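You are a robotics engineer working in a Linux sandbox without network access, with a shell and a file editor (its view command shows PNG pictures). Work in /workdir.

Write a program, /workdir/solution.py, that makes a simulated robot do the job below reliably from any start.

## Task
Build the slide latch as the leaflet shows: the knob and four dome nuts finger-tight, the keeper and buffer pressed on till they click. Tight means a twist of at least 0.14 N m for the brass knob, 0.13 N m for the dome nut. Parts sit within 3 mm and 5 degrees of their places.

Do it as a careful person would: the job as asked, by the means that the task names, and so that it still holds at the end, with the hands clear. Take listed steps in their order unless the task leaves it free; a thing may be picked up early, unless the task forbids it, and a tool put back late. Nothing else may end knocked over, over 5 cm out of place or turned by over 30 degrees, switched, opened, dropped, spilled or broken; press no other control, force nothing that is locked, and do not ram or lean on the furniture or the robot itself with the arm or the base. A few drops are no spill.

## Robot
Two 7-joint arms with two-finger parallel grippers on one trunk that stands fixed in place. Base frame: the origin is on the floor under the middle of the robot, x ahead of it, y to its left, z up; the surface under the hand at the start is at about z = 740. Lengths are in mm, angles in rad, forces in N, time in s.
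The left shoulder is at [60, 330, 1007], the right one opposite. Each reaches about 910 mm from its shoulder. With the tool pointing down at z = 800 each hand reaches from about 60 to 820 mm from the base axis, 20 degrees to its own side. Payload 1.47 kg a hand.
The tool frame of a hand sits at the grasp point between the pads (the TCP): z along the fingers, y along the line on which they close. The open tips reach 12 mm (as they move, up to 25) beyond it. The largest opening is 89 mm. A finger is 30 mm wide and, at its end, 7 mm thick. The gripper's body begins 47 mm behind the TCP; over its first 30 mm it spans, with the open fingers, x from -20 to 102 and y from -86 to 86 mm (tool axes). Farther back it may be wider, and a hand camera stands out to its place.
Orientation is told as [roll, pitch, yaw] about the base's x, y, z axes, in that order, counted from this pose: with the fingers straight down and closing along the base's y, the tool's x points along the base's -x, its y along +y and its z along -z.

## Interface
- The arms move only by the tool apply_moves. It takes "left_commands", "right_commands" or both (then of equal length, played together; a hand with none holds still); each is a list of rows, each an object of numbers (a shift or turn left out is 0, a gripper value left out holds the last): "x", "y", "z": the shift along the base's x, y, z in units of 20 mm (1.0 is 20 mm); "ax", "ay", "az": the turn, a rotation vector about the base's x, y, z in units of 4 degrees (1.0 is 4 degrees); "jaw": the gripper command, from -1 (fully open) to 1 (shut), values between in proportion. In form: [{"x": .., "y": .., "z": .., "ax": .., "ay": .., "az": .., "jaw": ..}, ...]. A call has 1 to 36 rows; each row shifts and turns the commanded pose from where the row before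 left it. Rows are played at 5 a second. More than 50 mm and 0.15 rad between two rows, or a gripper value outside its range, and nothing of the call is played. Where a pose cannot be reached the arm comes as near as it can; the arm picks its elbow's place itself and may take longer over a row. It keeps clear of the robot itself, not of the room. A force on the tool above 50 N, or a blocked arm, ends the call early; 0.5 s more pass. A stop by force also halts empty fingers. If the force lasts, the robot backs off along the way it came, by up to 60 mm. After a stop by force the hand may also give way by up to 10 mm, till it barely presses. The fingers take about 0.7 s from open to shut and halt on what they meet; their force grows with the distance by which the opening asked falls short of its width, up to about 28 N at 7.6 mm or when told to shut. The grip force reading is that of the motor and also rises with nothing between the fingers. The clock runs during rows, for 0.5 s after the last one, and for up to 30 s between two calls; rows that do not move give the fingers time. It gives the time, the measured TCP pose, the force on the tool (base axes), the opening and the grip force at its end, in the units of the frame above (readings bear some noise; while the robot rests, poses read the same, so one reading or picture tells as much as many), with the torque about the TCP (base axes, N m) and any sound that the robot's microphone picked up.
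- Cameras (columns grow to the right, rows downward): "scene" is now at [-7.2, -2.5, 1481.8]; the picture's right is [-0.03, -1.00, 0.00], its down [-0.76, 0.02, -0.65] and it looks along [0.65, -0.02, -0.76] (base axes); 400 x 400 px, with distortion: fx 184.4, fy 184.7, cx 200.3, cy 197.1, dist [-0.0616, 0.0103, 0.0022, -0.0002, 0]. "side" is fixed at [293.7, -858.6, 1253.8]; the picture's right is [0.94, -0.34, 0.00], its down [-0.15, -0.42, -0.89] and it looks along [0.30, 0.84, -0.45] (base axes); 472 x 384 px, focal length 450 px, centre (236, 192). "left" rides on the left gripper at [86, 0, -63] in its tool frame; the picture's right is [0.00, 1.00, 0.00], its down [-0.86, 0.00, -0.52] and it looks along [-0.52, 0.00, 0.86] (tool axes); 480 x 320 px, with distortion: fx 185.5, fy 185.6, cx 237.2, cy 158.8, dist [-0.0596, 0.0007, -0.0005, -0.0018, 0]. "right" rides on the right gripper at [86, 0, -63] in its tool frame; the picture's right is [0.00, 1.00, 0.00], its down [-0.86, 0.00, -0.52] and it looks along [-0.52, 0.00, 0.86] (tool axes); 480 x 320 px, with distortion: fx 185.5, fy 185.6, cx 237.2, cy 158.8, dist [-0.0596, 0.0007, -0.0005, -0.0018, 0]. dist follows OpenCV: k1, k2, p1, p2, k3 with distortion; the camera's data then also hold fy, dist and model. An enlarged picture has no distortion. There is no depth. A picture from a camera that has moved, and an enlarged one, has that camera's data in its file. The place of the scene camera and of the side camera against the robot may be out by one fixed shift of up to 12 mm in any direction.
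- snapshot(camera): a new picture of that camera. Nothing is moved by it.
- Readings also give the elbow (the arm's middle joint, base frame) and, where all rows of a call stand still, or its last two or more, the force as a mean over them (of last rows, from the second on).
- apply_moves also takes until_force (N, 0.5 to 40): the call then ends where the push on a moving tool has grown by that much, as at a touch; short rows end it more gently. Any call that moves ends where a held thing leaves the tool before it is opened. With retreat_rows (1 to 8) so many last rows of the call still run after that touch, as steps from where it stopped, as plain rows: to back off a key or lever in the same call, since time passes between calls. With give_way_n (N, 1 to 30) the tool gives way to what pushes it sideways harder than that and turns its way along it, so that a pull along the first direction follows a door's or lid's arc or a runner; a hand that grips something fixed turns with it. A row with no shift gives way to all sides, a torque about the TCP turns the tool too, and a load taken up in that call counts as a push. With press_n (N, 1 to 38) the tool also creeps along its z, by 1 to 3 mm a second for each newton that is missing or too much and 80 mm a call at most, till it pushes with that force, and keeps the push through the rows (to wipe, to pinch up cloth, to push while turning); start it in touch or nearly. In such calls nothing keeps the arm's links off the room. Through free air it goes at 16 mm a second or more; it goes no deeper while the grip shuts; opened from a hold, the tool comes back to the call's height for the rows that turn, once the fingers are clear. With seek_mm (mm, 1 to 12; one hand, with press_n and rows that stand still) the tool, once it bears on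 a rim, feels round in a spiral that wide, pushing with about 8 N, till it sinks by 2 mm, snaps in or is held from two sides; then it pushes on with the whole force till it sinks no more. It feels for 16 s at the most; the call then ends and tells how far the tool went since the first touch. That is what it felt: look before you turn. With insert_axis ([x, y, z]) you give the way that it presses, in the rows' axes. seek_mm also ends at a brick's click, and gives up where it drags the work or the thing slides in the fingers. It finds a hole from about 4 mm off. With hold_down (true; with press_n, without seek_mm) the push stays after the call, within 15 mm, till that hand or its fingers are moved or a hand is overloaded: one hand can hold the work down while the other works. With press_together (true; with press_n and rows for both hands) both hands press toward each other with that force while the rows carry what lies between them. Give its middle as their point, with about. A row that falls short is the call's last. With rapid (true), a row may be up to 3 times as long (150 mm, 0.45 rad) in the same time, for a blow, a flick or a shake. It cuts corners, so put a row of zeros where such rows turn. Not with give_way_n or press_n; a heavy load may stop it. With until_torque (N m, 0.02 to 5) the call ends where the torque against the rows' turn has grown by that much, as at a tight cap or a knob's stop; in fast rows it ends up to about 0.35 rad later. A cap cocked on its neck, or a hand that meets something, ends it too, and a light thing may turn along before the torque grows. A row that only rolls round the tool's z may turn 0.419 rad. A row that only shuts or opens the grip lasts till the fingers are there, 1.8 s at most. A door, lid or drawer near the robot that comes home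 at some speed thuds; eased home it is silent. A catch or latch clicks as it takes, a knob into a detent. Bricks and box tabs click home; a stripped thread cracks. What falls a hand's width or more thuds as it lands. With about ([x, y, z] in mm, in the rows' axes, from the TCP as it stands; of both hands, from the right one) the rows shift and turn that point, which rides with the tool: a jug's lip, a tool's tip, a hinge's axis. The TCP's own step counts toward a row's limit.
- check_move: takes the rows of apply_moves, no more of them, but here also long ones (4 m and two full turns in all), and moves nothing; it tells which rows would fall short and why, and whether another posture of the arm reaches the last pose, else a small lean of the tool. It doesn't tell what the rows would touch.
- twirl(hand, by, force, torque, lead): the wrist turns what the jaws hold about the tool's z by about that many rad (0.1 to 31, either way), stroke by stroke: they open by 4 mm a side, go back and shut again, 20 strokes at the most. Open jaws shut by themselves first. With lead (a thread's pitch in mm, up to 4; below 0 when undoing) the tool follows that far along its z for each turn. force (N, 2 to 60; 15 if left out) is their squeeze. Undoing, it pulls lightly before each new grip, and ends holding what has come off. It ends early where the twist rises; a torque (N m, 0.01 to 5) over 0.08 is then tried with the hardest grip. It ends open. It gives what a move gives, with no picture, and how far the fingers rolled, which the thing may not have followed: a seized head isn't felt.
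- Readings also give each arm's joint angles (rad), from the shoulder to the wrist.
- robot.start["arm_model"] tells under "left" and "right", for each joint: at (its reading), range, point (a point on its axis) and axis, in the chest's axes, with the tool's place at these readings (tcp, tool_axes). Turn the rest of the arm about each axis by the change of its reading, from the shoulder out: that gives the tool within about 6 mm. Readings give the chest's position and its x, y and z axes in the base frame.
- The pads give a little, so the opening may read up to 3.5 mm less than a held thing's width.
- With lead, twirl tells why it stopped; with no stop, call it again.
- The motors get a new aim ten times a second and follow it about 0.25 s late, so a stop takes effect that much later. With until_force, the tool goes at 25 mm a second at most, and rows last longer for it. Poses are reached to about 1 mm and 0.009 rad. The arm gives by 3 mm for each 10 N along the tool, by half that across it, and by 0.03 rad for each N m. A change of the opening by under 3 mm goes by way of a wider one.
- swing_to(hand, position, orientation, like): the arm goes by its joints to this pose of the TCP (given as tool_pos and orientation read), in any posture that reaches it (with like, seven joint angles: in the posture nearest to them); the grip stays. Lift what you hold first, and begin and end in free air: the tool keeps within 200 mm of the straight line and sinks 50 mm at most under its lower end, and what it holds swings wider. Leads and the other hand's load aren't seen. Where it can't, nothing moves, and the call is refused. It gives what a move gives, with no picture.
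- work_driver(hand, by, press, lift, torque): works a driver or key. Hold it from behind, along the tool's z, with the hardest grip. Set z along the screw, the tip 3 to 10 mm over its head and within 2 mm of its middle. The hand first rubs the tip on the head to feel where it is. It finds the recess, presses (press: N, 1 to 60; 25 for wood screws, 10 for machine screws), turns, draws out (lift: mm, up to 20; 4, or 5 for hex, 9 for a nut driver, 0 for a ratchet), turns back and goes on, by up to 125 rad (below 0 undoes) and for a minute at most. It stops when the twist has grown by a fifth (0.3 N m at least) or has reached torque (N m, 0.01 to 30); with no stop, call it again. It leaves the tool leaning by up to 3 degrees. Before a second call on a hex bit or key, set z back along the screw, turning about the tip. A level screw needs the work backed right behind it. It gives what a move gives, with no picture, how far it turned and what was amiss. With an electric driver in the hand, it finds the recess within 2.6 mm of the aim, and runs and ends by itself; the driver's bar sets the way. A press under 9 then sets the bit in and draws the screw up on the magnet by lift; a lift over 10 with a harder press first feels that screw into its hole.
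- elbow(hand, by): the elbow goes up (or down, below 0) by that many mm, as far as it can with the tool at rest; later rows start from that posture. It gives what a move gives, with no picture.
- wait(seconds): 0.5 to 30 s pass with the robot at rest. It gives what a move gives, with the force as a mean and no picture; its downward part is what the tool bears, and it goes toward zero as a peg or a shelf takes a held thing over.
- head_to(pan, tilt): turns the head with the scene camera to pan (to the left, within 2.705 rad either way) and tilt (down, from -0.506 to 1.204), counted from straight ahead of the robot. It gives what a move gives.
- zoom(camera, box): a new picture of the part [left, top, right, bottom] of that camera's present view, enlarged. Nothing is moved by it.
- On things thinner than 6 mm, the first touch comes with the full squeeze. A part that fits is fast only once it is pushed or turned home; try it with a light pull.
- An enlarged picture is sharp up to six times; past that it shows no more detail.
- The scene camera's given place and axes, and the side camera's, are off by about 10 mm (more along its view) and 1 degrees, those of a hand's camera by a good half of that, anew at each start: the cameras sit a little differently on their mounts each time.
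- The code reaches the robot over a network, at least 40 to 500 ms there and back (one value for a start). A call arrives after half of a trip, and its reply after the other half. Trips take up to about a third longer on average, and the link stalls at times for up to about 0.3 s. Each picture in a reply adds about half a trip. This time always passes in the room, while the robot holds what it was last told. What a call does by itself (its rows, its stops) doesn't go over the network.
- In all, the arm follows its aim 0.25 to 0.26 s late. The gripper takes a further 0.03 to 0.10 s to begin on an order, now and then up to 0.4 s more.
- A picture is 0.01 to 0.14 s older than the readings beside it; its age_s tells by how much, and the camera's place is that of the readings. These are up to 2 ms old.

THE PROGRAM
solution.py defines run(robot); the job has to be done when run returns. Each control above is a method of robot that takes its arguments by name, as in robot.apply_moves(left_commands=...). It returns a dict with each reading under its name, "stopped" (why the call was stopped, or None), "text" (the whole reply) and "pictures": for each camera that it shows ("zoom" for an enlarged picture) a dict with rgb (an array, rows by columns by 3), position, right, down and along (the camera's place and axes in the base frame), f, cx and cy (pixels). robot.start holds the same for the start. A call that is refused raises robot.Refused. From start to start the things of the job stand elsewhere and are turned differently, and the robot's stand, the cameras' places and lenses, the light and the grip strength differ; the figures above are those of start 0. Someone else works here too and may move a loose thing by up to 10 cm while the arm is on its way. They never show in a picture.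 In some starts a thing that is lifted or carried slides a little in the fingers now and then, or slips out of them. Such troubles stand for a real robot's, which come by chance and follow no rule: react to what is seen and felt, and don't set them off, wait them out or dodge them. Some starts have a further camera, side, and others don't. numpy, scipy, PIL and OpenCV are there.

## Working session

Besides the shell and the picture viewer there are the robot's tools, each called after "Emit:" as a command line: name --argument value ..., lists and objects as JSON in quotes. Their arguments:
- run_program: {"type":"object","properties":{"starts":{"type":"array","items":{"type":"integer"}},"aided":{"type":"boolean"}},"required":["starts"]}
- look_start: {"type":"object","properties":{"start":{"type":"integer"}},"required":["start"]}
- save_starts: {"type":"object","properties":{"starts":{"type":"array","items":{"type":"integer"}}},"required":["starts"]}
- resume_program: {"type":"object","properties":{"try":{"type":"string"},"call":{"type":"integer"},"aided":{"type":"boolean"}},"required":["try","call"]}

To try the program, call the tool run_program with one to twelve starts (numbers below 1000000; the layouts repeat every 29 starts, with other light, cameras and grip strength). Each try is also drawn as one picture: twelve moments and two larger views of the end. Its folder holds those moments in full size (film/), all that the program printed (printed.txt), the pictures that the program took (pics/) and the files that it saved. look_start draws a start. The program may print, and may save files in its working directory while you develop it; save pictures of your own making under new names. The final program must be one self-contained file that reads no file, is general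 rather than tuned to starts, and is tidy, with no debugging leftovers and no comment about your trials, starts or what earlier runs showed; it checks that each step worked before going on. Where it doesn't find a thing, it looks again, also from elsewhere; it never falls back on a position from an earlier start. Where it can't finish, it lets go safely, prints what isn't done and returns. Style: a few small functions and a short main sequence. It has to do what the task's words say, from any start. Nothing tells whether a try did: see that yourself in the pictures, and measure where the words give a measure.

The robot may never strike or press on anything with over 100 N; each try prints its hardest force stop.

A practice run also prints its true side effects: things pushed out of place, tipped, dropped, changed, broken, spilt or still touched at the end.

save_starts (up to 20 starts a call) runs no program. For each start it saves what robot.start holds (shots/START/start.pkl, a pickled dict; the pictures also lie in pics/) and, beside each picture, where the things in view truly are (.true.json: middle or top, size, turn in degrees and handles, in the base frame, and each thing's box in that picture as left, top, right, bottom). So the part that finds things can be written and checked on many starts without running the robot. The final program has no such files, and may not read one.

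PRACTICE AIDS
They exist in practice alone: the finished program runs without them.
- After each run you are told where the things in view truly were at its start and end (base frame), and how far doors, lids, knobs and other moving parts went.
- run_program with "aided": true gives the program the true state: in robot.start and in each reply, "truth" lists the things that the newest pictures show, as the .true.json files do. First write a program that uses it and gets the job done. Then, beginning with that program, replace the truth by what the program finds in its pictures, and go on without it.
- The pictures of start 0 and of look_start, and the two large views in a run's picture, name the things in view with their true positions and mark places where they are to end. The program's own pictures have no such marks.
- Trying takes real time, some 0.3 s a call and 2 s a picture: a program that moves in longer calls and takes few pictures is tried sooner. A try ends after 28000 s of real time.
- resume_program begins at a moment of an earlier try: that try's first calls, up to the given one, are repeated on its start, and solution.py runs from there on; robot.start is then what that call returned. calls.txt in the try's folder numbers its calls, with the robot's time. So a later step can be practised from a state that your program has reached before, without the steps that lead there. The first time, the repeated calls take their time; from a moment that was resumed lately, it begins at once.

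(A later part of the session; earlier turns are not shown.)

```bash
mkdir -p /workdir/dev/src; cd /workdir/dev/src; cat > 1_geometry.py <<'EOF'
"""Builds the slide latch: liners, bar, guides, dome nuts, knob, buffer and keeper.

Lengths are in mm and angles in rad. A pose is a 4 x 4 matrix in the robot's base frame.
A part's own frame lies in the middle of its underside, with z up.
"""
from dataclasses import dataclass

import cv2
import numpy as np
from numpy.linalg import inv, norm
from scipy.spatial import ConvexHull
from scipy.spatial.transform import Rotation

PI = np.pi
TABLE_Z = 740.0
PLATE_Z = TABLE_Z + 34


class Trouble(Exception):
    """A step did not work."""


# ---------------------------------------------------------------- geometry

def frame(x=0.0, y=0.0, z=0.0, yaw=0.0, pitch=0.0, roll=0.0):
    pose = np.eye(4)
    pose[:3, :3] = Rotation.from_euler("xyz", [roll, pitch, yaw]).as_matrix()
    pose[:3, 3] = x, y, z
    return pose


def nudge(step):
    """The pose for a shift and a rotation vector, six numbers in all."""
    pose = frame(*step[:3])
    pose[:3, :3] = Rotation.from_rotvec(step[3:6]).as_matrix()
    return pose


def carry(pose, points):
    return np.asarray(points, float) @ pose[:3, :3].T + pose[:3, 3]


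def raised(pose, height):
    return frame(z=height) @ pose


def turned(pose, point, rotvec):
    """The pose after a turn about a point."""
    return nudge(np.r_[point, rotvec]) @ frame(*-np.asarray(point)) @ pose


def turn_between(start, end):
    return Rotation.from_matrix(end[:3, :3] @ start[:3, :3].T).as_rotvec()


def yaw_of(pose):
    return np.arctan2(pose[1, 0] - pose[0, 1], pose[0, 0] + pose[1, 1])


def tilt_of(pose):
    return np.arccos(np.clip(pose[2, 2], -1, 1))


def wrap(angle, period=2 * PI):
    return (angle + period / 2) % period - period / 2


def box(xs, ys, zs):
    return np.array([(x, y, z) for x in xs for y in ys for z in zs], float)


EOF
cat > 2_shapes.py <<'EOF'
# ---------------------------------------------------------------- shapes

class Shape:
    """Points on a thing's sharp edges and round skin, and the convex solids that may hide them."""

    def __init__(self):
        self.points = np.zeros((0, 3))
        self.ways = np.zeros((0, 3))  # the tangent of an edge, the normal of the skin
        self.skin = np.zeros(0, bool)
        self.solids = []

    def add(self, points, ways, skin=False):
        self.points = np.vstack([self.points, points])
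        self.ways = np.vstack([self.ways, np.broadcast_to(ways, points.shape)])
        self.skin = np.r_[self.skin, np.full(len(points), skin)]
        return self

    def edges(self, starts, ends, step=1.5):
        for start, end in zip(starts, ends):
            length = norm(end - start)
            way = (end - start) / length
            self.add(start + np.linspace(1, length - 1, max(2, int(length / step)))[:, None] * way, way)
        return self

    def outline(self, corners, step=1.5):
        corners = np.array(corners, float)
        return self.edges(corners, np.roll(corners, 1, 0), step)

    def prism(self, section, depth, step=1.5):
        near = np.array(section, float)
        return self.outline(near, step).outline(near + depth, step).edges(near, near + depth, step)

    def ring(self, x, y, z, radius):
        angle = np.linspace(0, 2 * PI, int(8 + 4 * radius), endpoint=False)
        cos, sin = np.cos(angle), np.sin(angle)
        return self.add(np.c_[x + radius * cos, y + radius * sin, z + 0 * angle], np.c_[-sin, cos, 0 * angle])

    def solid(self, corners):
        self.solids.append(np.array(corners, float))
        return self

    def post(self, x, y, profile):
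        angle = np.linspace(0, 2 * PI, 16, endpoint=False)
        return self.solid([(x + r * np.cos(a), y + r * np.sin(a), z) for r, z in profile for a in angle])

    def lathe(self, profile):
        """A convex solid of revolution; the profile lists (radius, z) from below."""
        profile = np.array(profile, float)
        angle = np.linspace(0, 2 * PI, 96, endpoint=False)
        cos, sin = np.cos(angle), np.sin(angle)
        for (radius, z), slope in zip(profile, np.gradient(profile, axis=0)):
            out, up = slope / norm(slope)
            self.add(np.c_[radius * cos, radius * sin, z + 0 * cos], np.c_[up * cos, up * sin, 0 * cos - out], True)
        return self.post(0, 0, np.vstack([profile[:-1:3], profile[-1]]))


def channel_shape(length, outer, inner, back, web, lips, step):
    """A U-section along x: its back, the inner face of its web and its lips lie at these heights."""
    side = [(outer, back), (outer, lips), (inner, lips), (inner, web)]
    section = [(-length / 2, y, z) for y, z in side] + [(-length / 2, -y, z) for y, z in side[::-1]]
    shape, ends = Shape().prism(section, (length, 0, 0), step), (-length / 2, length / 2)
    for sign in (-1, 1):
        shape.solid(box(ends, (sign * inner, sign * outer), (back, lips)))
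    return shape.solid(box(ends, (-outer, outer), (back, web)))


def guide_shape():
    return channel_shape(23.7, 39.9, 16.2, 21.8, 13.3, 0.2, 2).ring(0, 28, 21.8, 5.8).ring(0, -28, 21.8, 5.8)


def bar_shape():
    shape = Shape().prism([(x, y, 0.2) for x, y in rectangle(-10.9, 10.9, -84.9, 84.9)], (0, 0, 9.7), 2.5)
    shape.solid(box((-11, 11), (-85, 85), (0, 10))).post(0, 0, [(3.6, 10), (3.6, 15)])
    return shape.ring(0, 0, 16.3, 2.9)


def nut_shape():
    hexagon = np.array([(9.8 * np.cos(a), 9.8 * np.sin(a), 0.1) for a in np.arange(1, 12, 2) * PI / 6])
    shape = Shape().prism(hexagon, (0, 0, 8.2), 1.2).solid(np.vstack([hexagon, hexagon + (0, 0, 8.2)]))
    return shape.lathe([(7.9 * np.cos(a), 10.3 + 8.5 * np.sin(a)) for a in np.linspace(-0.2, 1.4, 17)])


def knob_shape():
    radii = [9.4, 11.6, 13.0, 13.9, 14.5, 14.8, 14.9, 14.95, 15, 15, 14.95, 14.85, 14.65, 14.4, 14, 13.5, 12.9, 12,
             10.4, 7.3]
    shape = Shape().ring(0, 0, 0.1, 12.9).ring(0, 0, 8, 12.9).lathe([(13, z) for z in np.linspace(0.5, 7.5, 6)])
    return shape.lathe([(8, z) for z in np.linspace(8, 20, 7)]).lathe(np.c_[radii, np.arange(20.4, 40)])


def buffer_shape():
    shape = Shape().ring(0, 0, 0.1, 10).ring(0, 0, 15.9, 10).ring(0, 0, 17.9, 7.9).post(0, 0, [(10, 15.9), (7.9, 17.9)])
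    return shape.lathe([(10, z) for z in np.linspace(0.5, 15.9, 11)])


def rectangle(left, right, low, high):
    return [(left, low), (right, low), (right, high), (left, high)]


def base_shape():
    """The base with its origin on the plate, midway between the pockets, and x toward the keeper."""
    shape = Shape()
    for left, right, half, z in ((-149.8, 149.8, 54.8, -6.3), (-135, 80, 43, 0), (86, 135, 43, 0)):
        shape.outline([(x, y, z) for x, y in rectangle(left, right, -half, half)], 4)
        shape.solid(box((left, right), (-half, half), (-34, z)))
    for sign in (-1, 1):
        for x in (-45, 45):
            shape.ring(x, 28 * sign, 30, 4).post(x, 28 * sign, [(5, 0), (5, 29)])
        shape.ring(-125, 32 * sign, 0.7, 3.9).ring(0, 34 * sign, 0.7, 3.9).ring(108, 25 * sign, 10, 2.1)
    return shape.ring(-116, 0, 10, 2.1)


def tip_depth(opening):
    """How far the finger tips reach beyond the TCP."""
    return np.interp(opening, (22, 36, 45, 67, 89), (25.2, 24.6, 23.7, 19.7, 12))


def finger_solids(opening, margin=0.0):
    """The pads, their backs and the knuckles, in the tool frame."""
    tip, inner = tip_depth(opening), opening / 2
    pieces = ((15, 0, 7, 0, 39), (9, 5, 12.5, 7, 45), (15, -1, 20, 38, 75))
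    return [box((-half - margin, half + margin), (sign * (inner + near - margin), sign * (inner + far + margin)),
                (tip - low + margin, tip - high))
            for half, near, far, low, high in pieces for sign in (-1, 1)]


BASE = base_shape()


EOF
cat > 3_vision.py <<'EOF'
# ---------------------------------------------------------------- vision

def hidden(solids, points, eye):
    """Which of the points lie behind one of the convex solids, seen from the eye."""
    behind = np.zeros(len(points), bool)
    for corners in solids:
        planes = ConvexHull(corners).equations
        start = points @ planes[:, :3].T + planes[:, 3] + 0.25
        end = eye @ planes[:, :3].T + planes[:, 3] + 0.25
        crossing = start / np.where(start == end, 1, start - end)
        enter = np.where(start > 0, np.where(end <= 0, crossing, 2), 0).max(1)
        leave = np.where((start <= 0) & (end > 0), crossing, 1).min(1)
        behind |= enter < leave
    return behind


class View:
    """An enlarged picture, the camera's pose and the solids that may stand in the way."""

    def __init__(self, picture, camera, screens=()):
        self.rgb = cv2.GaussianBlur(picture["rgb"].astype(np.float32), (0, 0), 0.8)
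        self.focal = picture["f"]
        self.centre = np.array([picture["cx"], picture["cy"]]) - 0.5
        self.size = np.array(self.rgb.shape[1::-1])
        self.camera = camera
        self.screens = list(screens)

    def pixels(self, points, pose=np.eye(4)):
        seen = carry(inv(self.camera) @ pose, points)
        return seen[..., :2] / np.maximum(seen[..., 2:], 1) * self.focal + self.centre

    def scale(self, pose):
        """Pixels per mm at this pose."""
        return self.focal / (inv(self.camera) @ pose)[2, 3]

    def ground(self, pixel, z):
        """The point at height z that this pixel shows."""
        ray = self.camera[:3, :3] @ np.r_[(pixel - self.centre) / self.focal, 1]
        return self.camera[:3, 3] + ray * (z - self.camera[2, 3]) / ray[2]

    def colours(self, pixels):
        pixels = np.asarray(pixels, np.float32)
        return cv2.remap(self.rgb, pixels[..., 0], pixels[..., 1], cv2.INTER_CUBIC, borderMode=cv2.BORDER_REPLICATE)

    def inside(self, pixels, border=4):
        return ((pixels > border) & (pixels < self.size - border)).all(-1)

    def contour(self, shape, pose):
        """The shape's points that show as edges, their pixels and the edges' normals."""
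        eye = (inv(pose) @ self.camera)[:3, 3]
        sight = eye - shape.points
        sight /= norm(sight, axis=1, keepdims=True)
        facing = np.abs((sight * shape.ways).sum(1))
        shown = np.where(shape.skin, facing < 0.034, facing < 0.96) & self.inside(self.pixels(shape.points, pose))
        tangents = np.where(shape.skin[:, None], np.cross(shape.ways, sight), shape.ways)[shown]
        points = shape.points[shown]
        shown = ~hidden(shape.solids + [carry(inv(pose), solid) for solid in self.screens], points, eye)
        points, pixels = points[shown], self.pixels(points[shown], pose)
        along = self.pixels(points + 0.1 * tangents[shown], pose) - pixels
        return points, pixels, along[:, ::-1] * (-1, 1) / norm(along, axis=1, keepdims=True)

    def edge_offsets(self, pixels, normals, reach):
        """How far along each normal the likeliest edge lies, in pixels, and how strong it is."""
        steps = np.arange(-np.ceil(reach) - 1, np.ceil(reach) + 1.1, 0.5)
        lines = pixels[:, None] + normals[:, None] * steps[:, None]
        sideways = normals[:, None, ::-1] * (1, -1)
        profile = np.mean([self.colours(lines + sideways * shift) for shift in (-2, -1, 0, 1, 2)], 0)
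        slope, steps = norm(profile[:, 2:] - profile[:, :-2], axis=2), steps[2:-2]
        before, here, after = slope[:, :-2], slope[:, 1:-1], slope[:, 2:]
        merit = np.sqrt(here) * (here > before) * (here >= after) * np.exp(-(steps / reach) ** 2)
        best = np.arange(len(pixels)), merit.argmax(1)
        vertex = (before - after)[best] / np.minimum((before - 2 * here + after)[best], -1e-6) / 4
        return steps[best[1]] + np.clip(vertex, -0.5, 0.5), here[best] * (merit[best] > 0)

    def edge_field(self, shrink):
        """The local edge direction as cosine and sine of twice its angle, faded out where there is no edge."""
        small = cv2.resize(self.rgb, None, fx=shrink, fy=shrink, interpolation=cv2.INTER_AREA)
        across, down = (cv2.Sobel(small, -1, *order) / 8 for order in ((1, 0), (0, 1)))
        tensor = np.dstack([(across ** 2 - down ** 2).sum(2), 2 * (across * down).sum(2)])
        field = tensor / ((across ** 2 + down ** 2).sum(2, keepdims=True) + 25)
        return cv2.GaussianBlur(field, (0, 0), 0.7)


def search(shape, view, guesses, radius):
    """The guess whose edges, shifted by up to radius mm, match the picture best: (score, shifted pose)."""
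    shrink = min(1.0, 1.3 / view.scale(guesses[0]))
    span = int(radius * view.scale(guesses[0]) * shrink) + 1
    field = np.pad(view.edge_field(shrink), ((span + 1, span + 1), (span + 1, span + 1), (0, 0)))
    best = -1.0, guesses[0]
    for guess in guesses:
        _, pixels, normals = view.contour(shape, guess)
        if len(pixels) < 12:
            continue
        doubled = np.c_[normals[:, 0] ** 2 - normals[:, 1] ** 2, 2 * normals.prod(1)].astype(np.float32)
        scores = sum(field[v + 1:v + 2 * span + 2, u + 1:u + 2 * span + 2] @ way
                     for (u, v), way in zip(((pixels + 0.5) * shrink).astype(int), doubled)) / (len(pixels) + 10)
        if scores.max() > best[0]:
            shift = (np.array(np.unravel_index(scores.argmax(), scores.shape))[::-1] - span) / shrink
            middle = carry(guess, shape.points.mean(0))
            best = scores.max(), frame(*view.ground(view.pixels(middle) + shift, middle[2]) - middle) @ guess
    return best


def fit(shape, views, placed, spread, reaches):
    """Finds the unknowns x for which the shape at placed(x, view) lies on the edges in the views.

    spread is each unknown's likely size; reaches tells round by round how far to look for an edge, in mm.
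    Gives x and the share of the contour that was matched.
    """
    spread = np.array(spread, float)
    x, matched = np.zeros(len(spread)), [[False]]
    for reach in reaches:
        rows, gaps, matched = [np.diag(1 / spread)], [-x / spread], [[False] * 5]
        for view in views:
            pose = placed(x, view)
            points, pixels, normals = view.contour(shape, pose)
            if not len(points):
                continue
            scale = view.scale(pose)
            offsets, strength = view.edge_offsets(pixels, normals, max(2.0, reach * scale))
            slopes = [((view.pixels(points, placed(x + step, view)) - pixels) * normals).sum(1) / 1e-4
                      for step in np.eye(len(x)) * 1e-4]
            weight = np.sqrt(np.minimum(strength / 8, 1) * (strength > 1.5)) / (1 + (2 * offsets / scale / reach) ** 2)
            rows.append(np.transpose(slopes) * weight[:, None] / scale / reach)
            gaps.append(offsets * weight / scale / reach)
            matched.append((strength > 2) & (np.abs(offsets) < max(1.0, 0.4 * scale)))
        x = x + np.linalg.lstsq(np.vstack(rows), np.concatenate(gaps), rcond=None)[0]
    return x, np.concatenate(matched).mean()


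def refine(shape, views, pose, spread, reaches=(2, 1.5, 1, 1, 0.7, 0.5, 0.5)):
    """The pose that fits the views best, near the given one, and the share of the contour that was matched."""
    x, share = fit(shape, views, lambda x, view: pose @ nudge(x), spread, reaches)
    return pose @ nudge(x), share


EOF
cat > 4_arms.py <<'EOF'
# ---------------------------------------------------------------- arms

DOWN = np.diag([-1.0, 1.0, -1.0, 1.0])
CAMERA_ON_TOOL = frame(86, 0, -63, pitch=-0.5438) @ frame(yaw=PI / 2)
REACH = 634  # from shoulder to wrist, with the elbow still a little bent
FULL_OPENING = 89


class Link:
    """The robot and its newest readings."""

    def __init__(self, robot):
        self.robot = robot
        self.state = robot.start

    def call(self, control, **arguments):
        try:
            reply = getattr(self.robot, control)(**arguments)
        except self.robot.Refused as refusal:
            raise Trouble(f"{control} was refused: {refusal}") from None
        if "left_tool_pos" in reply:
            self.state = reply
        return reply


class Arm:
    def __init__(self, link, side):
        self.link, self.side = link, side
        self.sign = 1 if side == "left" else -1
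        self.shoulder = np.array([60, 330 * self.sign, 1007.0])
        self.mount = CAMERA_ON_TOOL

    def read(self, name):
        return np.array(self.link.state[f"{self.side}_{name}"], float)

    @property
    def pose(self):
        return frame(*self.read("tool_pos"), *self.read("orientation")[::-1]) @ DOWN

    @property
    def opening(self):
        return float(self.read("width"))

    def heading(self, point):
        return np.arctan2(*(point[:2] - self.shoulder[:2])[::-1])

    def spin(self, pose):
        """The wrist's turn at a pose: 0 with the camera facing the shoulder, and at its stops near +-PI."""
        return wrap(yaw_of(pose @ DOWN) - self.heading(pose[:3, 3]) - PI)

    def stretch(self, pose):
        """The distance from shoulder to wrist that a pose needs."""
        way = carry(pose, (0, 0, -246.8)) - self.shoulder
        along = way @ pose[:3, 2]
        return np.hypot(along, norm(way - along * pose[:3, 2]) - 76)

    def reaches(self, pose):
        return 190 < self.stretch(pose) < REACH and abs(self.spin(pose)) < 2.45

    def path(self, target, step):
        """Poses from here to the target, turning the way that the wrist's stops allow."""
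        start = self.pose
        wound = self.sign * self.read("joint angles")[6]
        turn = self.spin(target) - wound - wrap(self.spin(start) - wound)
        turn += self.heading(target[:3, 3]) - self.heading(start[:3, 3])
        leans = [turn_between(frame(yaw=yaw_of(pose @ DOWN)), pose @ DOWN) for pose in (start, target)]
        ends = np.c_[[start[:3, 3], target[:3, 3]], leans]
        count = int(max(norm(ends[1, :3] - ends[0, :3]) / step, (abs(turn) + norm(leans[1] - leans[0])) / 0.14)) + 1
        return [nudge(ends[0] + (ends[1] - ends[0]) * share) @ frame(yaw=yaw_of(start @ DOWN) + turn * share) @ DOWN
                for share in np.linspace(0, 1, count + 1)[1:]]

    def play(self, poses, opening=None, **options):
        """Leads the tool through the poses; gives the reason if it was stopped."""
        rows = []
        for before, after in zip([self.pose] + poses, poses):
            step = np.r_[(after - before)[:3, 3] / 20, np.degrees(turn_between(before, after)) / 4]
            rows.append(dict(zip(("x", "y", "z", "ax", "ay", "az"), step.tolist())))
        if opening is not None:
            rows[0]["jaw"] = float(np.clip(1 - 2 * opening / FULL_OPENING, -1, 1))
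        for first in range(0, len(rows), 36):
            reply = self.link.call("apply_moves", **{f"{self.side}_commands": rows[first:first + 36]}, **options)
            if reply["stopped"]:
                return reply["stopped"]
        return None

    def move(self, target, step=45, opening=None):
        """Goes straight to the target through free air."""
        stopped = self.play(self.path(target, step), opening)
        if stopped or norm((target - self.pose)[:3, 3]) > 8 or norm(turn_between(self.pose, target)) > 0.08:
            raise Trouble(f"the {self.side} hand did not get where it should ({stopped or 'out of reach'})")

    def look(self, points, screens=()):
        """An enlarged picture of these points from the hand's camera."""
        camera, lens = self.pose @ self.mount, self.link.robot.start["pictures"][self.side]
        seen = carry(inv(camera), points)
        flat = seen[:, :2] / np.maximum(seen[:, 2:], 1)
        square = np.minimum((flat ** 2).sum(1, keepdims=True), 3)
        pixels = flat * (1 + lens["dist"][0] * square + lens["dist"][1] * square ** 2) * lens["f"]
        size = np.array(lens["rgb"].shape[1::-1])
        low, high = (np.clip(corner + (lens["cx"], lens["cy"]), 0, size) for corner in (pixels.min(0), pixels.max(0)))
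        half = size / 2 * np.clip(((high - low) / size).max(), 1 / 6, 0.9)
        middle = np.clip((low + high) / 2, half, size - half)
        reply = self.link.call("zoom", camera=self.side, box=np.r_[middle - half, middle + half].tolist())
        fingers = [carry(self.pose, solid) for solid in finger_solids(self.opening, 0.7)]
        return View(reply["pictures"]["zoom"], camera, fingers + list(screens))

    def viewpoint(self, point, distance, spin=0.0, tilt=0.0):
        """A tool pose from which the camera sees the point clear of the fingers, leaning as the reach demands."""
        heading = self.heading(point)
        pose = frame(yaw=heading + PI + spin, pitch=tilt) @ DOWN
        pose[:3, 3] = point - carry(pose @ self.mount, (0, -0.2 * distance, distance))
        for lean in np.arange(0, 0.9, 0.05):
            leant = turned(pose, point, lean * np.array([np.sin(heading), -np.cos(heading), 0]))
            if self.stretch(leant) < REACH - 10:
                return leant
        raise Trouble(f"the {self.side} hand cannot get a look at {np.round(point)}")

    def rest_pose(self):
        return frame(380, 400 * self.sign, 1020, PI) @ DOWN


EOF
cd /workdir; cat > dev/debug.py <<'EOF'


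# ================================================================ development harness
import pickle as _pickle, time as _time, traceback as _tb
np.set_printoptions(precision=2, suppress=True, linewidth=200)


class Recorder:
    def __init__(self, robot):
        self._r = robot; self.start = robot.start; self.Refused = robot.Refused; self.log = []; self.n = 0

    def __getattr__(self, name):
        def call(**kw):
            try:
                reply = getattr(self._r, name)(**kw)
            except self._r.Refused as e:
                self.log.append((name, kw, str(e))); self.n += 1
                raise
            self.n += 1
            self.log.append((name, kw, reply))
            return reply
        return call


_run = run


def run(robot):
    global REC
    REC = rec = Recorder(robot)
    t0 = _time.time()
    try:
        _run(rec)
    except Exception:
        _tb.print_exc(file=__import__('sys').stdout)
    finally:
        if not getattr(robot, 'replay', False):
            _pickle.dump((robot.start, rec.log), open('log.pkl', 'wb'))
        print('calls', len(rec.log), 'pictures', sum(n == 'zoom' for n, _, _ in rec.log), 'real s', round(_time.time() - t0))
EOF
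cat > dev/e4.py <<'EOF'
BASES = {0:(675,-80),1:(675,-80),2:(675,-30),3:(525,-80),4:(625,-30),5:(575,-30),6:(675,-30),7:(725,-130),8:(575,-30),9:(725,-30),10:(575,-80),11:(625,20),12:(625,20),13:(675,-30),14:(575,-30)}
def run(robot):
    link = Link(robot); L, R = Arm(link,'left'), Arm(link,'right')
    wheel = [t for t in robot.start['truth'] if t['name']=='cracked wheel']
    out = {}
    R.move(frame(400,-100,1080,0,-0.3)@DOWN) if L.pose[1,3]>400 else None
    L.move(L.rest_pose())
    R.move(frame(400,-100,1080,0,-0.3)@DOWN)
    out['first'] = R.look(box((440,830),(-330,220),(PLATE_Z,)))
    wheel = wheel or [t for t in link.state['truth'] if t['name']=='cracked wheel']
    if wheel: bx,by = wheel[0]['centre'][0]+80, wheel[0]['centre'][1]-410
    else: bx,by = 625,0
    print('base guess',bx,by)
    base = frame(bx,by,PLATE_Z,-PI/2)
    for arm in (R,L):
        u = -20 if arm is R else -70
        c = carry(base,(u,0,10)); vs=[]
        for spin,tilt,d in ((-1.7*arm.sign,0.1,190),(0,-0.05,170),(0,0.5,230),(1.7*arm.sign,0.1,190)):
            p = arm.viewpoint(c,d,spin,tilt)
            arm.move(p); print(arm.side,p[:3,3],round(arm.stretch(p)),round(arm.spin(p),2),arm.read('joint angles'))
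            v = arm.look(carry(base,box((u-70,u+70),(-40,40),(0,)))); v.tool = arm.pose; vs.append(v)
        out['cal',arm.side]=vs; vs=[]
        y = by-150 if arm is R else by+270
        for x in (bx+40,bx-170):
            p = frame(yaw=PI,pitch=0.35)@DOWN; p[:3,3] = np.array([x,y,TABLE_Z+340])-carry(p,arm.mount[:3,3])
            arm.move(p); v = arm.look(carry(arm.pose@arm.mount,box((-70,70),(-80,20),(100,)))); v.tool=arm.pose; vs.append(v)
        out['survey',arm.side]=vs
        arm.move(arm.rest_pose())
    import pickle
    pickle.dump(({k:[dict(vars(v),rgb=v.rgb.astype(np.float16)) for v in (vs if isinstance(vs,list) else [vs])] for k,vs in out.items()},robot.start['truth']+link.state['truth'],(bx,by)),open('views.pkl','wb'))
EOF
cat dev/src/[1-4]_*.py dev/e4.py > solution.py
```

```text
(no output)
```

Emit:
run_program --starts '[0,3,7,9]' --aided true

```text
start 0: the program ran to its end; ended at 47 s after 29 calls; force stops 0; side effects: none; picture: runs/006_start0/film.png
truly, at the start (base frame, mm): nylon liner middle [495.0, -68.0, 748.0], turned -167.0 degrees; bolt guide middle [716.0, 259.0, 751.0], turned -80.0 degrees; nylon liner middle [610.0, 223.0, 748.0], turned -26.0 degrees; bolt guide middle [467.0, 253.0, 751.0], turned -43.0 degrees; slide bar middle [531.0, 64.0, 748.0], turned -3.0 degrees; brass knob middle [578.0, -161.0, 760.0], turned 136.0 degrees; dome nut middle [737.0, -402.0, 749.0], turned -113.0 degrees; dome nut middle [532.0, -271.0, 749.0], turned 36.0 degrees; dome nut middle [454.0, -375.0, 749.0], turned -82.0 degrees; dome nut middle [767.0, -38.0, 749.0], turned -167.0 degrees; brass keeper middle [634.0, -304.0, 751.0], turned -136.0 degrees; rubber buffer middle [500.0, -149.0, 749.0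], turned 167.0 degrees; cracked wheel middle [595.0, 330.0, 751.0], turned -90.0 degrees
truly, at the end (base frame, mm): nylon liner middle [495.0, -68.0, 748.0], turned -167.0 degrees; bolt guide middle [716.0, 259.0, 751.0], turned -80.0 degrees; nylon liner middle [610.0, 223.0, 748.0], turned -26.0 degrees; bolt guide middle [467.0, 253.0, 751.0], turned -43.0 degrees; slide bar middle [531.0, 64.0, 748.0], turned -3.0 degrees; brass knob middle [578.0, -161.0, 760.0], turned 136.0 degrees; dome nut middle [737.0, -402.0, 749.0], turned -113.0 degrees; dome nut middle [532.0, -271.0, 749.0], turned 36.0 degrees; dome nut middle [454.0, -375.0, 749.0], turned -82.0 degrees; dome nut middle [767.0, -38.0, 749.0], turned -167.0 degrees; brass keeper middle [634.0, -304.0, 751.0], turned -136.0 degrees; rubber buffer middle [500.0, -149.0, 749.0], turned 167.0 degrees; combination spanner middle [510.0, 495.0, 757.0], turned -90.0 degrees; spanner rest middle [510.0, 495.0, 747.0], turned -90.0 degrees; axle nut middle [670.0, 441.0, 826.0], turned -90.0 degrees; cracked wheel middle [595.0, 330.0, 751.0], turned -90.0 degrees
base guess 675.0 -80.0
right [691.54125022 -87.41482474 900.63933971] 621 1.75 [ 0.667  0.958 -0.698  0.949  0.653  1.443 -2.016]
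right [654.76094306 -68.88543963 885.29992483] 600 0.0 [ 0.939  0.993 -0.993  1.122  0.771  1.442 -0.347]
right [600.69237827 -92.62285832 919.2752728 ] 416 0.0 [ 1.588  0.55  -1.251  2.077  1.023  0.553 -0.698]
right [666.01356371 -29.26842768 900.63933971] 621 -1.75 [ 0.983  1.14  -1.19   0.935  0.904  1.532  1.422]
left [683.76391667  21.43576728 900.46848262] 615 -1.75 [ 0.435  0.817 -0.014  1.065  0.126  1.187 -1.826]
left [651.24906568   3.13059784 884.06860523] 612 0.0 [ 0.677  0.848 -0.307  1.058  0.236  1.267 -0.106]
left [603.97761161  29.26440984 919.2752728 ] 446 0.0 [ 0.873  0.304 -0.37   2.026  0.281  0.34  -0.202]
left [653.03915504 -34.13990449 900.46848262] 615 1.75 [ 0.935  0.913 -0.663  1.047  0.438  1.23   1.583]

start 3: the program ran to its end; ended at 48 s after 29 calls; force stops 0; side effects: none; picture: runs/006_start3/film.png
truly, at the start (base frame, mm): nylon liner middle [283.0, -10.0, 748.0], turned -103.0 degrees; bolt guide middle [502.0, 120.0, 751.0], turned -165.0 degrees; nylon liner middle [373.0, -33.0, 748.0], turned 70.0 degrees; bolt guide middle [605.0, 89.0, 751.0], turned -12.0 degrees; slide bar middle [332.0, -175.0, 748.0], turned -98.0 degrees; brass knob middle [495.0, -291.0, 760.0], turned 24.0 degrees; dome nut middle [623.0, -8.0, 749.0], turned -162.0 degrees; dome nut middle [264.0, -271.0, 749.0], turned -40.0 degrees; dome nut middle [619.0, -283.0, 749.0], turned -44.0 degrees; dome nut middle [427.0, -124.0, 749.0], turned 176.0 degrees; brass keeper middle [411.0, 58.0, 751.0], turned 132.0 degrees; rubber buffer middle [439.0, -199.0, 749.0], turned -105.0 degrees; cracked wheel middle [445.0, 330.0, 751.0], turned -90.0 degrees; axle nut middle [520.0, 441.0, 826.0], turned -90.0 degrees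; cheek plate middle [520.0, 473.0, 818.0], turned -90.0 degrees; axle nut middle [520.0, 505.0, 826.0], turned -90.0 degrees
truly, at the end (base frame, mm): nylon liner middle [283.0, -10.0, 748.0], turned -103.0 degrees; bolt guide middle [502.0, 120.0, 751.0], turned -165.0 degrees; nylon liner middle [373.0, -33.0, 748.0], turned 70.0 degrees; bolt guide middle [605.0, 89.0, 751.0], turned -12.0 degrees; slide bar middle [332.0, -175.0, 748.0], turned -98.0 degrees; brass knob middle [495.0, -291.0, 760.0], turned 24.0 degrees; dome nut middle [623.0, -8.0, 749.0], turned -162.0 degrees; dome nut middle [264.0, -271.0, 749.0], turned -40.0 degrees; dome nut middle [619.0, -283.0, 749.0], turned -44.0 degrees; dome nut middle [427.0, -124.0, 749.0], turned 176.0 degrees; brass keeper middle [411.0, 58.0, 751.0], turned 132.0 degrees; rubber buffer middle [439.0, -199.0, 749.0], turned -105.0 degrees; axle nut middle [520.0, 441.0, 826.0], turned -90.0 degrees; cheek plate middle [520.0, 473.0, 818.0], turned -90.0 degrees; axle nut middle [520.0, 505.0, 826.0], turned -90.0 degrees; combination spanner middle [360.0, 495.0, 757.0], turned -90.0 degrees
base guess 525.0 -80.0
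right [544.51123448 -85.38695144 900.63933971] 492 1.76 [ 1.171  0.45  -0.855  1.806  0.483  1.114 -2.1  ]
right [505.88502502 -71.09901773 885.29992483] 470 0.0 [ 1.55   0.627 -1.213  1.89   0.641  1.15  -0.436]
right [ 454.81944096 -100.75000202  919.2752728 ] 287 0.0 [ 2.599  0.452 -2.014  2.559  0.96   0.426 -0.703]
right [512.62398331 -30.47001887 900.63933971] 492 -1.76 [ 1.679  0.895 -1.408  1.777  0.826  1.285  1.244]
left [547.07106607  13.19598277 900.63933971] 529 -1.75 [ 0.367  0.445  0.211  1.651  0.016  1.07  -1.782]
left [507.15724117   3.04631828 885.29992483] 507 0.0 [ 0.661  0.405 -0.035  1.738  0.016  1.049 -0.005]
left [459.49037781  37.8995087  919.2752728 ] 323 0.0 [ 0.654 -0.101 -0.024  2.515 -0.012  0.229  0.009]
left [509.58926021 -38.06589877 900.63933971] 529 1.75 [ 0.824  0.447 -0.12   1.641 -0.059  1.075  1.81 ]

start 7: the program ran to its end; ended at 44 s after 29 calls; force stops 0; side effects: none; picture: runs/006_start7/film.png
truly, at the start (base frame, mm): nylon liner middle [832.0, 167.0, 748.0], turned -57.0 degrees; bolt guide middle [724.0, 111.0, 751.0], turned 57.0 degrees; nylon liner middle [641.0, 16.0, 748.0], turned -76.0 degrees; bolt guide middle [615.0, 93.0, 751.0], turned 152.0 degrees; slide bar middle [814.0, -107.0, 748.0], turned 103.0 degrees; brass knob middle [641.0, -146.0, 760.0], turned 44.0 degrees; dome nut middle [594.0, -339.0, 749.0], turned -156.0 degrees; dome nut middle [598.0, -67.0, 749.0], turned -158.0 degrees; dome nut middle [526.0, -180.0, 749.0], turned -43.0 degrees; dome nut middle [551.0, -92.0, 749.0], turned -98.0 degrees; brass keeper middle [747.0, -336.0, 751.0], turned 112.0 degrees; rubber buffer middle [562.0, -247.0, 749.0], turned 86.0 degrees; cracked wheel middle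 [645.0, 280.0, 751.0], turned -90.0 degrees; combination spanner middle [560.0, 445.0, 757.0], turned -90.0 degrees
truly, at the end (base frame, mm): nylon liner middle [832.0, 167.0, 748.0], turned -57.0 degrees; bolt guide middle [724.0, 111.0, 751.0], turned 57.0 degrees; nylon liner middle [641.0, 16.0, 748.0], turned -76.0 degrees; bolt guide middle [615.0, 93.0, 751.0], turned 152.0 degrees; slide bar middle [814.0, -107.0, 748.0], turned 103.0 degrees; brass knob middle [641.0, -146.0, 760.0], turned 44.0 degrees; dome nut middle [594.0, -339.0, 749.0], turned -156.0 degrees; dome nut middle [598.0, -67.0, 749.0], turned -158.0 degrees; dome nut middle [526.0, -180.0, 749.0], turned -43.0 degrees; dome nut middle [551.0, -92.0, 749.0], turned -98.0 degrees; brass keeper middle [747.0, -336.0, 751.0], turned 112.0 degrees; rubber buffer middle [562.0, -247.0, 749.0], turned 86.0 degrees; combination spanner middle [560.0, 445.0, 757.0], turned -90.0 degrees; spanner rest middle [560.0, 445.0, 747.0], turned -90.0 degrees; cracked wheel middle [645.0, 280.0, 751.0], turned -90.0 degrees; axle nut middle [720.0, 455.0, 826.0], turned -90.0 degrees
base guess 725.0 -130.0
right [ 727.81457349 -142.51294936  900.46848262] 613 1.75 [ 2.971 -0.981 -2.311  1.005 -0.586  1.295 -1.529]
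right [ 699.23447908 -118.52393173  884.06860523] 610 0.0 [ 3.037 -0.951 -2.347  1.084 -0.644  1.335  0.284]
right [ 647.95339588 -135.48910211  919.2752728 ] 444 0.0 [ 2.56  -0.468 -2.189  1.986 -0.794  0.471  0.546]
right [707.86911678 -82.22327341 900.46848262] 613 -1.75 [ 3.063 -1.035 -2.129  1.018 -0.949  1.408  2.138]
left [714.72913346 -17.16727402 896.64895929] 609 -1.76 [ 0.339  0.836  0.201  1.122 -0.04   0.916 -1.773]
left [684.90764178 -36.48718841 876.68222989] 609 0.0 [ 0.644  0.86  -0.194  1.101  0.175  0.99  -0.077]
left [654.99705046 -18.94563862 919.2752728 ] 513 0.0 [ 0.702  0.492 -0.194  1.723  0.195  0.438 -0.133]
left [682.6037183  -71.94522551 896.64895929] 609 1.76 [ 0.909  0.916 -0.548  1.08   0.379  0.965  1.621]

start 9: the program ran to its end; ended at 46 s after 29 calls; force stops 0; side effects: none; picture: runs/006_start9/film.png
truly, at the start (base frame, mm): nylon liner middle [753.0, 88.0, 748.0], turned -51.0 degrees; bolt guide middle [545.0, 281.0, 751.0], turned 22.0 degrees; nylon liner middle [458.0, -5.0, 748.0], turned -59.0 degrees; bolt guide middle [764.0, 273.0, 751.0], turned -46.0 degrees; slide bar middle [551.0, 108.0, 748.0], turned 127.0 degrees; brass knob middle [865.0, -217.0, 760.0], turned 124.0 degrees; dome nut middle [431.0, -154.0, 749.0], turned -29.0 degrees; dome nut middle [649.0, -270.0, 749.0], turned -146.0 degrees; dome nut middle [458.0, -326.0, 749.0], turned 156.0 degrees; dome nut middle [759.0, -183.0, 749.0], turned 137.0 degrees; brass keeper middle [587.0, -48.0, 751.0], turned -24.0 degrees; rubber buffer middle [514.0, -80.0, 749.0], turned 24.0 degrees; cracked wheel middle [595.0, 380.0, 751.0], turned -90.0 degrees
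truly, at the end (base frame, mm): nylon liner middle [753.0, 88.0, 748.0], turned -51.0 degrees; bolt guide middle [545.0, 281.0, 751.0], turned 22.0 degrees; nylon liner middle [458.0, -5.0, 748.0], turned -59.0 degrees; bolt guide middle [764.0, 273.0, 751.0], turned -46.0 degrees; slide bar middle [551.0, 108.0, 748.0], turned 127.0 degrees; brass knob middle [865.0, -217.0, 760.0], turned 124.0 degrees; dome nut middle [431.0, -154.0, 749.0], turned -29.0 degrees; dome nut middle [649.0, -270.0, 749.0], turned -146.0 degrees; dome nut middle [458.0, -326.0, 749.0], turned 156.0 degrees; dome nut middle [759.0, -183.0, 749.0], turned 137.0 degrees; brass keeper middle [587.0, -48.0, 751.0], turned -24.0 degrees; rubber buffer middle [514.0, -80.0, 749.0], turned 24.0 degrees; combination spanner middle [510.0, 545.0, 757.0], turned -90.0 degrees; spanner rest middle [510.0, 545.0, 747.0], turned -90.0 degrees; cracked wheel middle [595.0, 380.0, 751.0], turned -90.0 degrees; axle nut middle [670.0, 491.0, 826.0], turned -90.0 degrees
base guess 675.0 -30.0
right [688.13961249 -38.9558077  900.69975547] 624 1.75 [ 0.716  0.958 -0.66   0.932  0.642  1.384 -2.012]
right [655.39189873 -20.20258928 885.29992483] 621 0.0 [ 0.895  1.051 -0.922  0.949  0.759  1.485 -0.297]
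right [603.00892966 -47.45876831 919.2752728 ] 437 0.0 [ 1.536  0.564 -1.141  1.99   0.97   0.548 -0.648]
right [658.82778196  17.3778666  900.69975547] 624 -1.75 [ 1.037  1.138 -1.162  0.929  0.899  1.471  1.44 ]
left [686.99621728  69.44790293 900.69975547] 611 -1.75 [ 0.258  0.801  0.175  1.096 -0.026  1.22  -1.759]
left [655.00759548  49.4273127  885.29992483] 608 -0.0 [ 0.525  0.799 -0.138  1.103  0.098  1.295 -0.038]
left [601.5979617   74.61234326 919.2752728 ] 424 -0.0 [ 0.632  0.213 -0.19   2.136  0.11   0.293 -0.084]
left [659.91174051  12.01013323 900.69975547] 611 1.75 [ 0.78   0.848 -0.457  1.077  0.248  1.243  1.656]
```

```bash
cd /workdir; cat > dev/load.py <<'EOF'
import glob, pickle, sys
import numpy as np
from PIL import Image
np.set_printoptions(precision=2, suppress=True, linewidth=200)
def source(upto=9):
    return ''.join(open(f).read() for f in sorted(glob.glob('/workdir/dev/src/*.py')) if int(f.split('/')[-1][0])<=upto)
def views(run, View):
    d,truth,b = pickle.load(open(f'/workdir/runs/{run}/views.pkl','rb')); out={}
    for k,vs in d.items():
        out[k]=[]
        for s in vs:
            v=View.__new__(View); v.__dict__.update(s); v.rgb=v.rgb.astype(np.float32); out[k].append(v)
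    return out,truth,b
def sheet(ims, cols, path='/tmp/m.png', scale=1):
    ims=[np.clip(i,0,255).astype(np.uint8) for i in ims]
    ims=[np.dstack([i]*3) if i.ndim==2 else i for i in ims]
    h=max(i.shape[0] for i in ims); w=max(i.shape[1] for i in ims)
    W=np.zeros((h*((len(ims)+cols-1)//cols),w*cols,3),np.uint8)
    for k,i in enumerate(ims): W[(k//cols)*h:(k//cols)*h+i.shape[0],(k%cols)*w:(k%cols)*w+i.shape[1]]=i
    im=Image.fromarray(W)
    if scale!=1: im=im.resize((int(im.width*scale),int(im.height*scale)),Image.LANCZOS)
    im.save(path)
def overlay(v, shape, pose, text=''):
    import cv2
    im=np.clip(v.rgb,0,255).astype(np.uint8).copy()
    if shape is not None:
        for p in v.contour(shape,pose)[1]: cv2.circle(im,(int(p[0]*16),int(p[1]*16)),10,(0,255,255),-1,cv2.LINE_AA,4)
    cv2.putText(im,text,(3,12),0,0.42,(255,255,0),1,cv2.LINE_AA)
    return im
EOF
cat > /tmp/t.py <<'EOF'
import sys; sys.path.insert(0,'/workdir/dev')
from load import *
exec(source(4))
ims=[]
for r in ('006_start3','006_start7','006_start9'):
    V,truth,b=views(r,View)
    ims+= [V['survey','left'][0].rgb,V['survey','right'][0].rgb,V['survey','left'][1].rgb,V['survey','right'][1].rgb]
for r in ('006_start3','006_start7','006_start9','006_start0'): ims.append(views(r,View)[0]['first'][0].rgb)
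sheet(ims,4)
import time
for r,bt in (('006_start0',(675,-80)),('006_start3',(525,-80)),('006_start7',(725,-130)),('006_start9',(725,-30))):
    V,truth,b=views(r,View)
    for side in ('right','left'):
        t=time.time()
        vs=V['cal',side]; base=frame(*bt,PLATE_Z,-PI/2)
        M=CAMERA_ON_TOOL
        # per view: coarse then fine, with the camera as given
        per=[]
        for v in vs:
            s,p=search(BASE,v,[base@frame(yaw=a) for a in (-0.03,0,0.03)],15)
            p,share=refine(BASE,[v],p,(5,5,5,.02,.02,.02),(3,2,1.5,1,1,.5)); per.append((round(float(s),2),round(float(share),2))); v.seen=inv(v.camera)@p
        def placed(x,v): return v.camera@inv(v.camera@nudge(x[6:]))@base@nudge(x[:6])
        sp=np.array([20,20,1,1e-4,1e-4,.05,6,6,6,.012,.012,.012])
        from scipy.optimize import least_squares
        pts=box((-100,50),(-30,30),(0,30))
        x0=least_squares(lambda x:np.concatenate([(carry(placed(x,v),pts)-carry(v.camera@v.seen,pts)).ravel() for v in vs]+[x/sp]),np.zeros(12)).x
        x,share=fit(BASE,vs,lambda x,v:placed(x+x0,v),sp,(1.5,1,.7,.5,.5)); x+=x0
        print(r,side,per,'base',x[:3],np.degrees(x[5]).round(2),'mount',x[6:9],x[9:]*1000,share.round(2),round(time.time()-t,1))
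EOF
python3 /tmp/t.py
```

```text
006_start0 right [(0.76, 0.92), (0.78, 0.94), (0.83, 0.9), (0.79, 0.89)] base [-0.04  0.35  0.43] 1.22 mount [0.71 2.37 0.24] [ 1.09  4.08 -9.62] 0.87 0.4
006_start0 left [(0.71, 0.98), (0.6, 0.96), (0.75, 0.94), (0.78, 0.64)] base [-0.05  0.25 -0.41] -0.02 mount [ 5.36 -8.77  0.79] [ -3.01  -0.92 -12.23] 0.8 0.3
006_start3 right [(0.33, 0.35), (0.39, 0.42), (0.34, 0.47), (0.35, 0.36)] base [ 6.42 -2.16 -0.76] 1.55 mount [-3.43  7.72  2.82] [  4.31  16.97 -15.84] 0.24 0.3
006_start3 left [(0.37, 0.73), (0.35, 0.52), (0.47, 0.56), (0.37, 0.36)] base [3.72 0.6  0.35] -1.37 mount [5.15 2.51 4.7 ] [12.47 -1.08 15.03] 0.31 0.3
006_start7 right [(0.64, 0.94), (0.54, 0.95), (0.76, 0.95), (0.63, 0.88)] base [0.23 0.39 1.53] 0.83 mount [ 4.35 -5.41 -4.52] [ -2.26   7.18 -14.27] 0.83 0.2
006_start7 left [(0.48, 0.63), (0.48, 0.62), (0.49, 0.5), (0.44, 0.28)] base [-6.54 -3.5   0.08] -0.27 mount [ 0.33  3.31 -1.67] [ 0.12  5.33 18.83] 0.32 0.3
006_start9 right [(0.1, 0.14), (0.09, 0.18), (0.11, 0.15), (0.08, 0.11)] base [1.31 9.88 1.64] 0.95 mount [-4.87  3.72 -1.69] [  5.98  22.02 -23.87] 0.11 0.2
006_start9 left [(0.14, 0.22), (0.16, 0.23), (0.18, 0.29), (0.08, 0.1)] base [ 4.62 11.54  8.59] 0.37 mount [-0.49  1.67 -9.73] [-0.29  6.92 11.93] 0.13 0.2
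```

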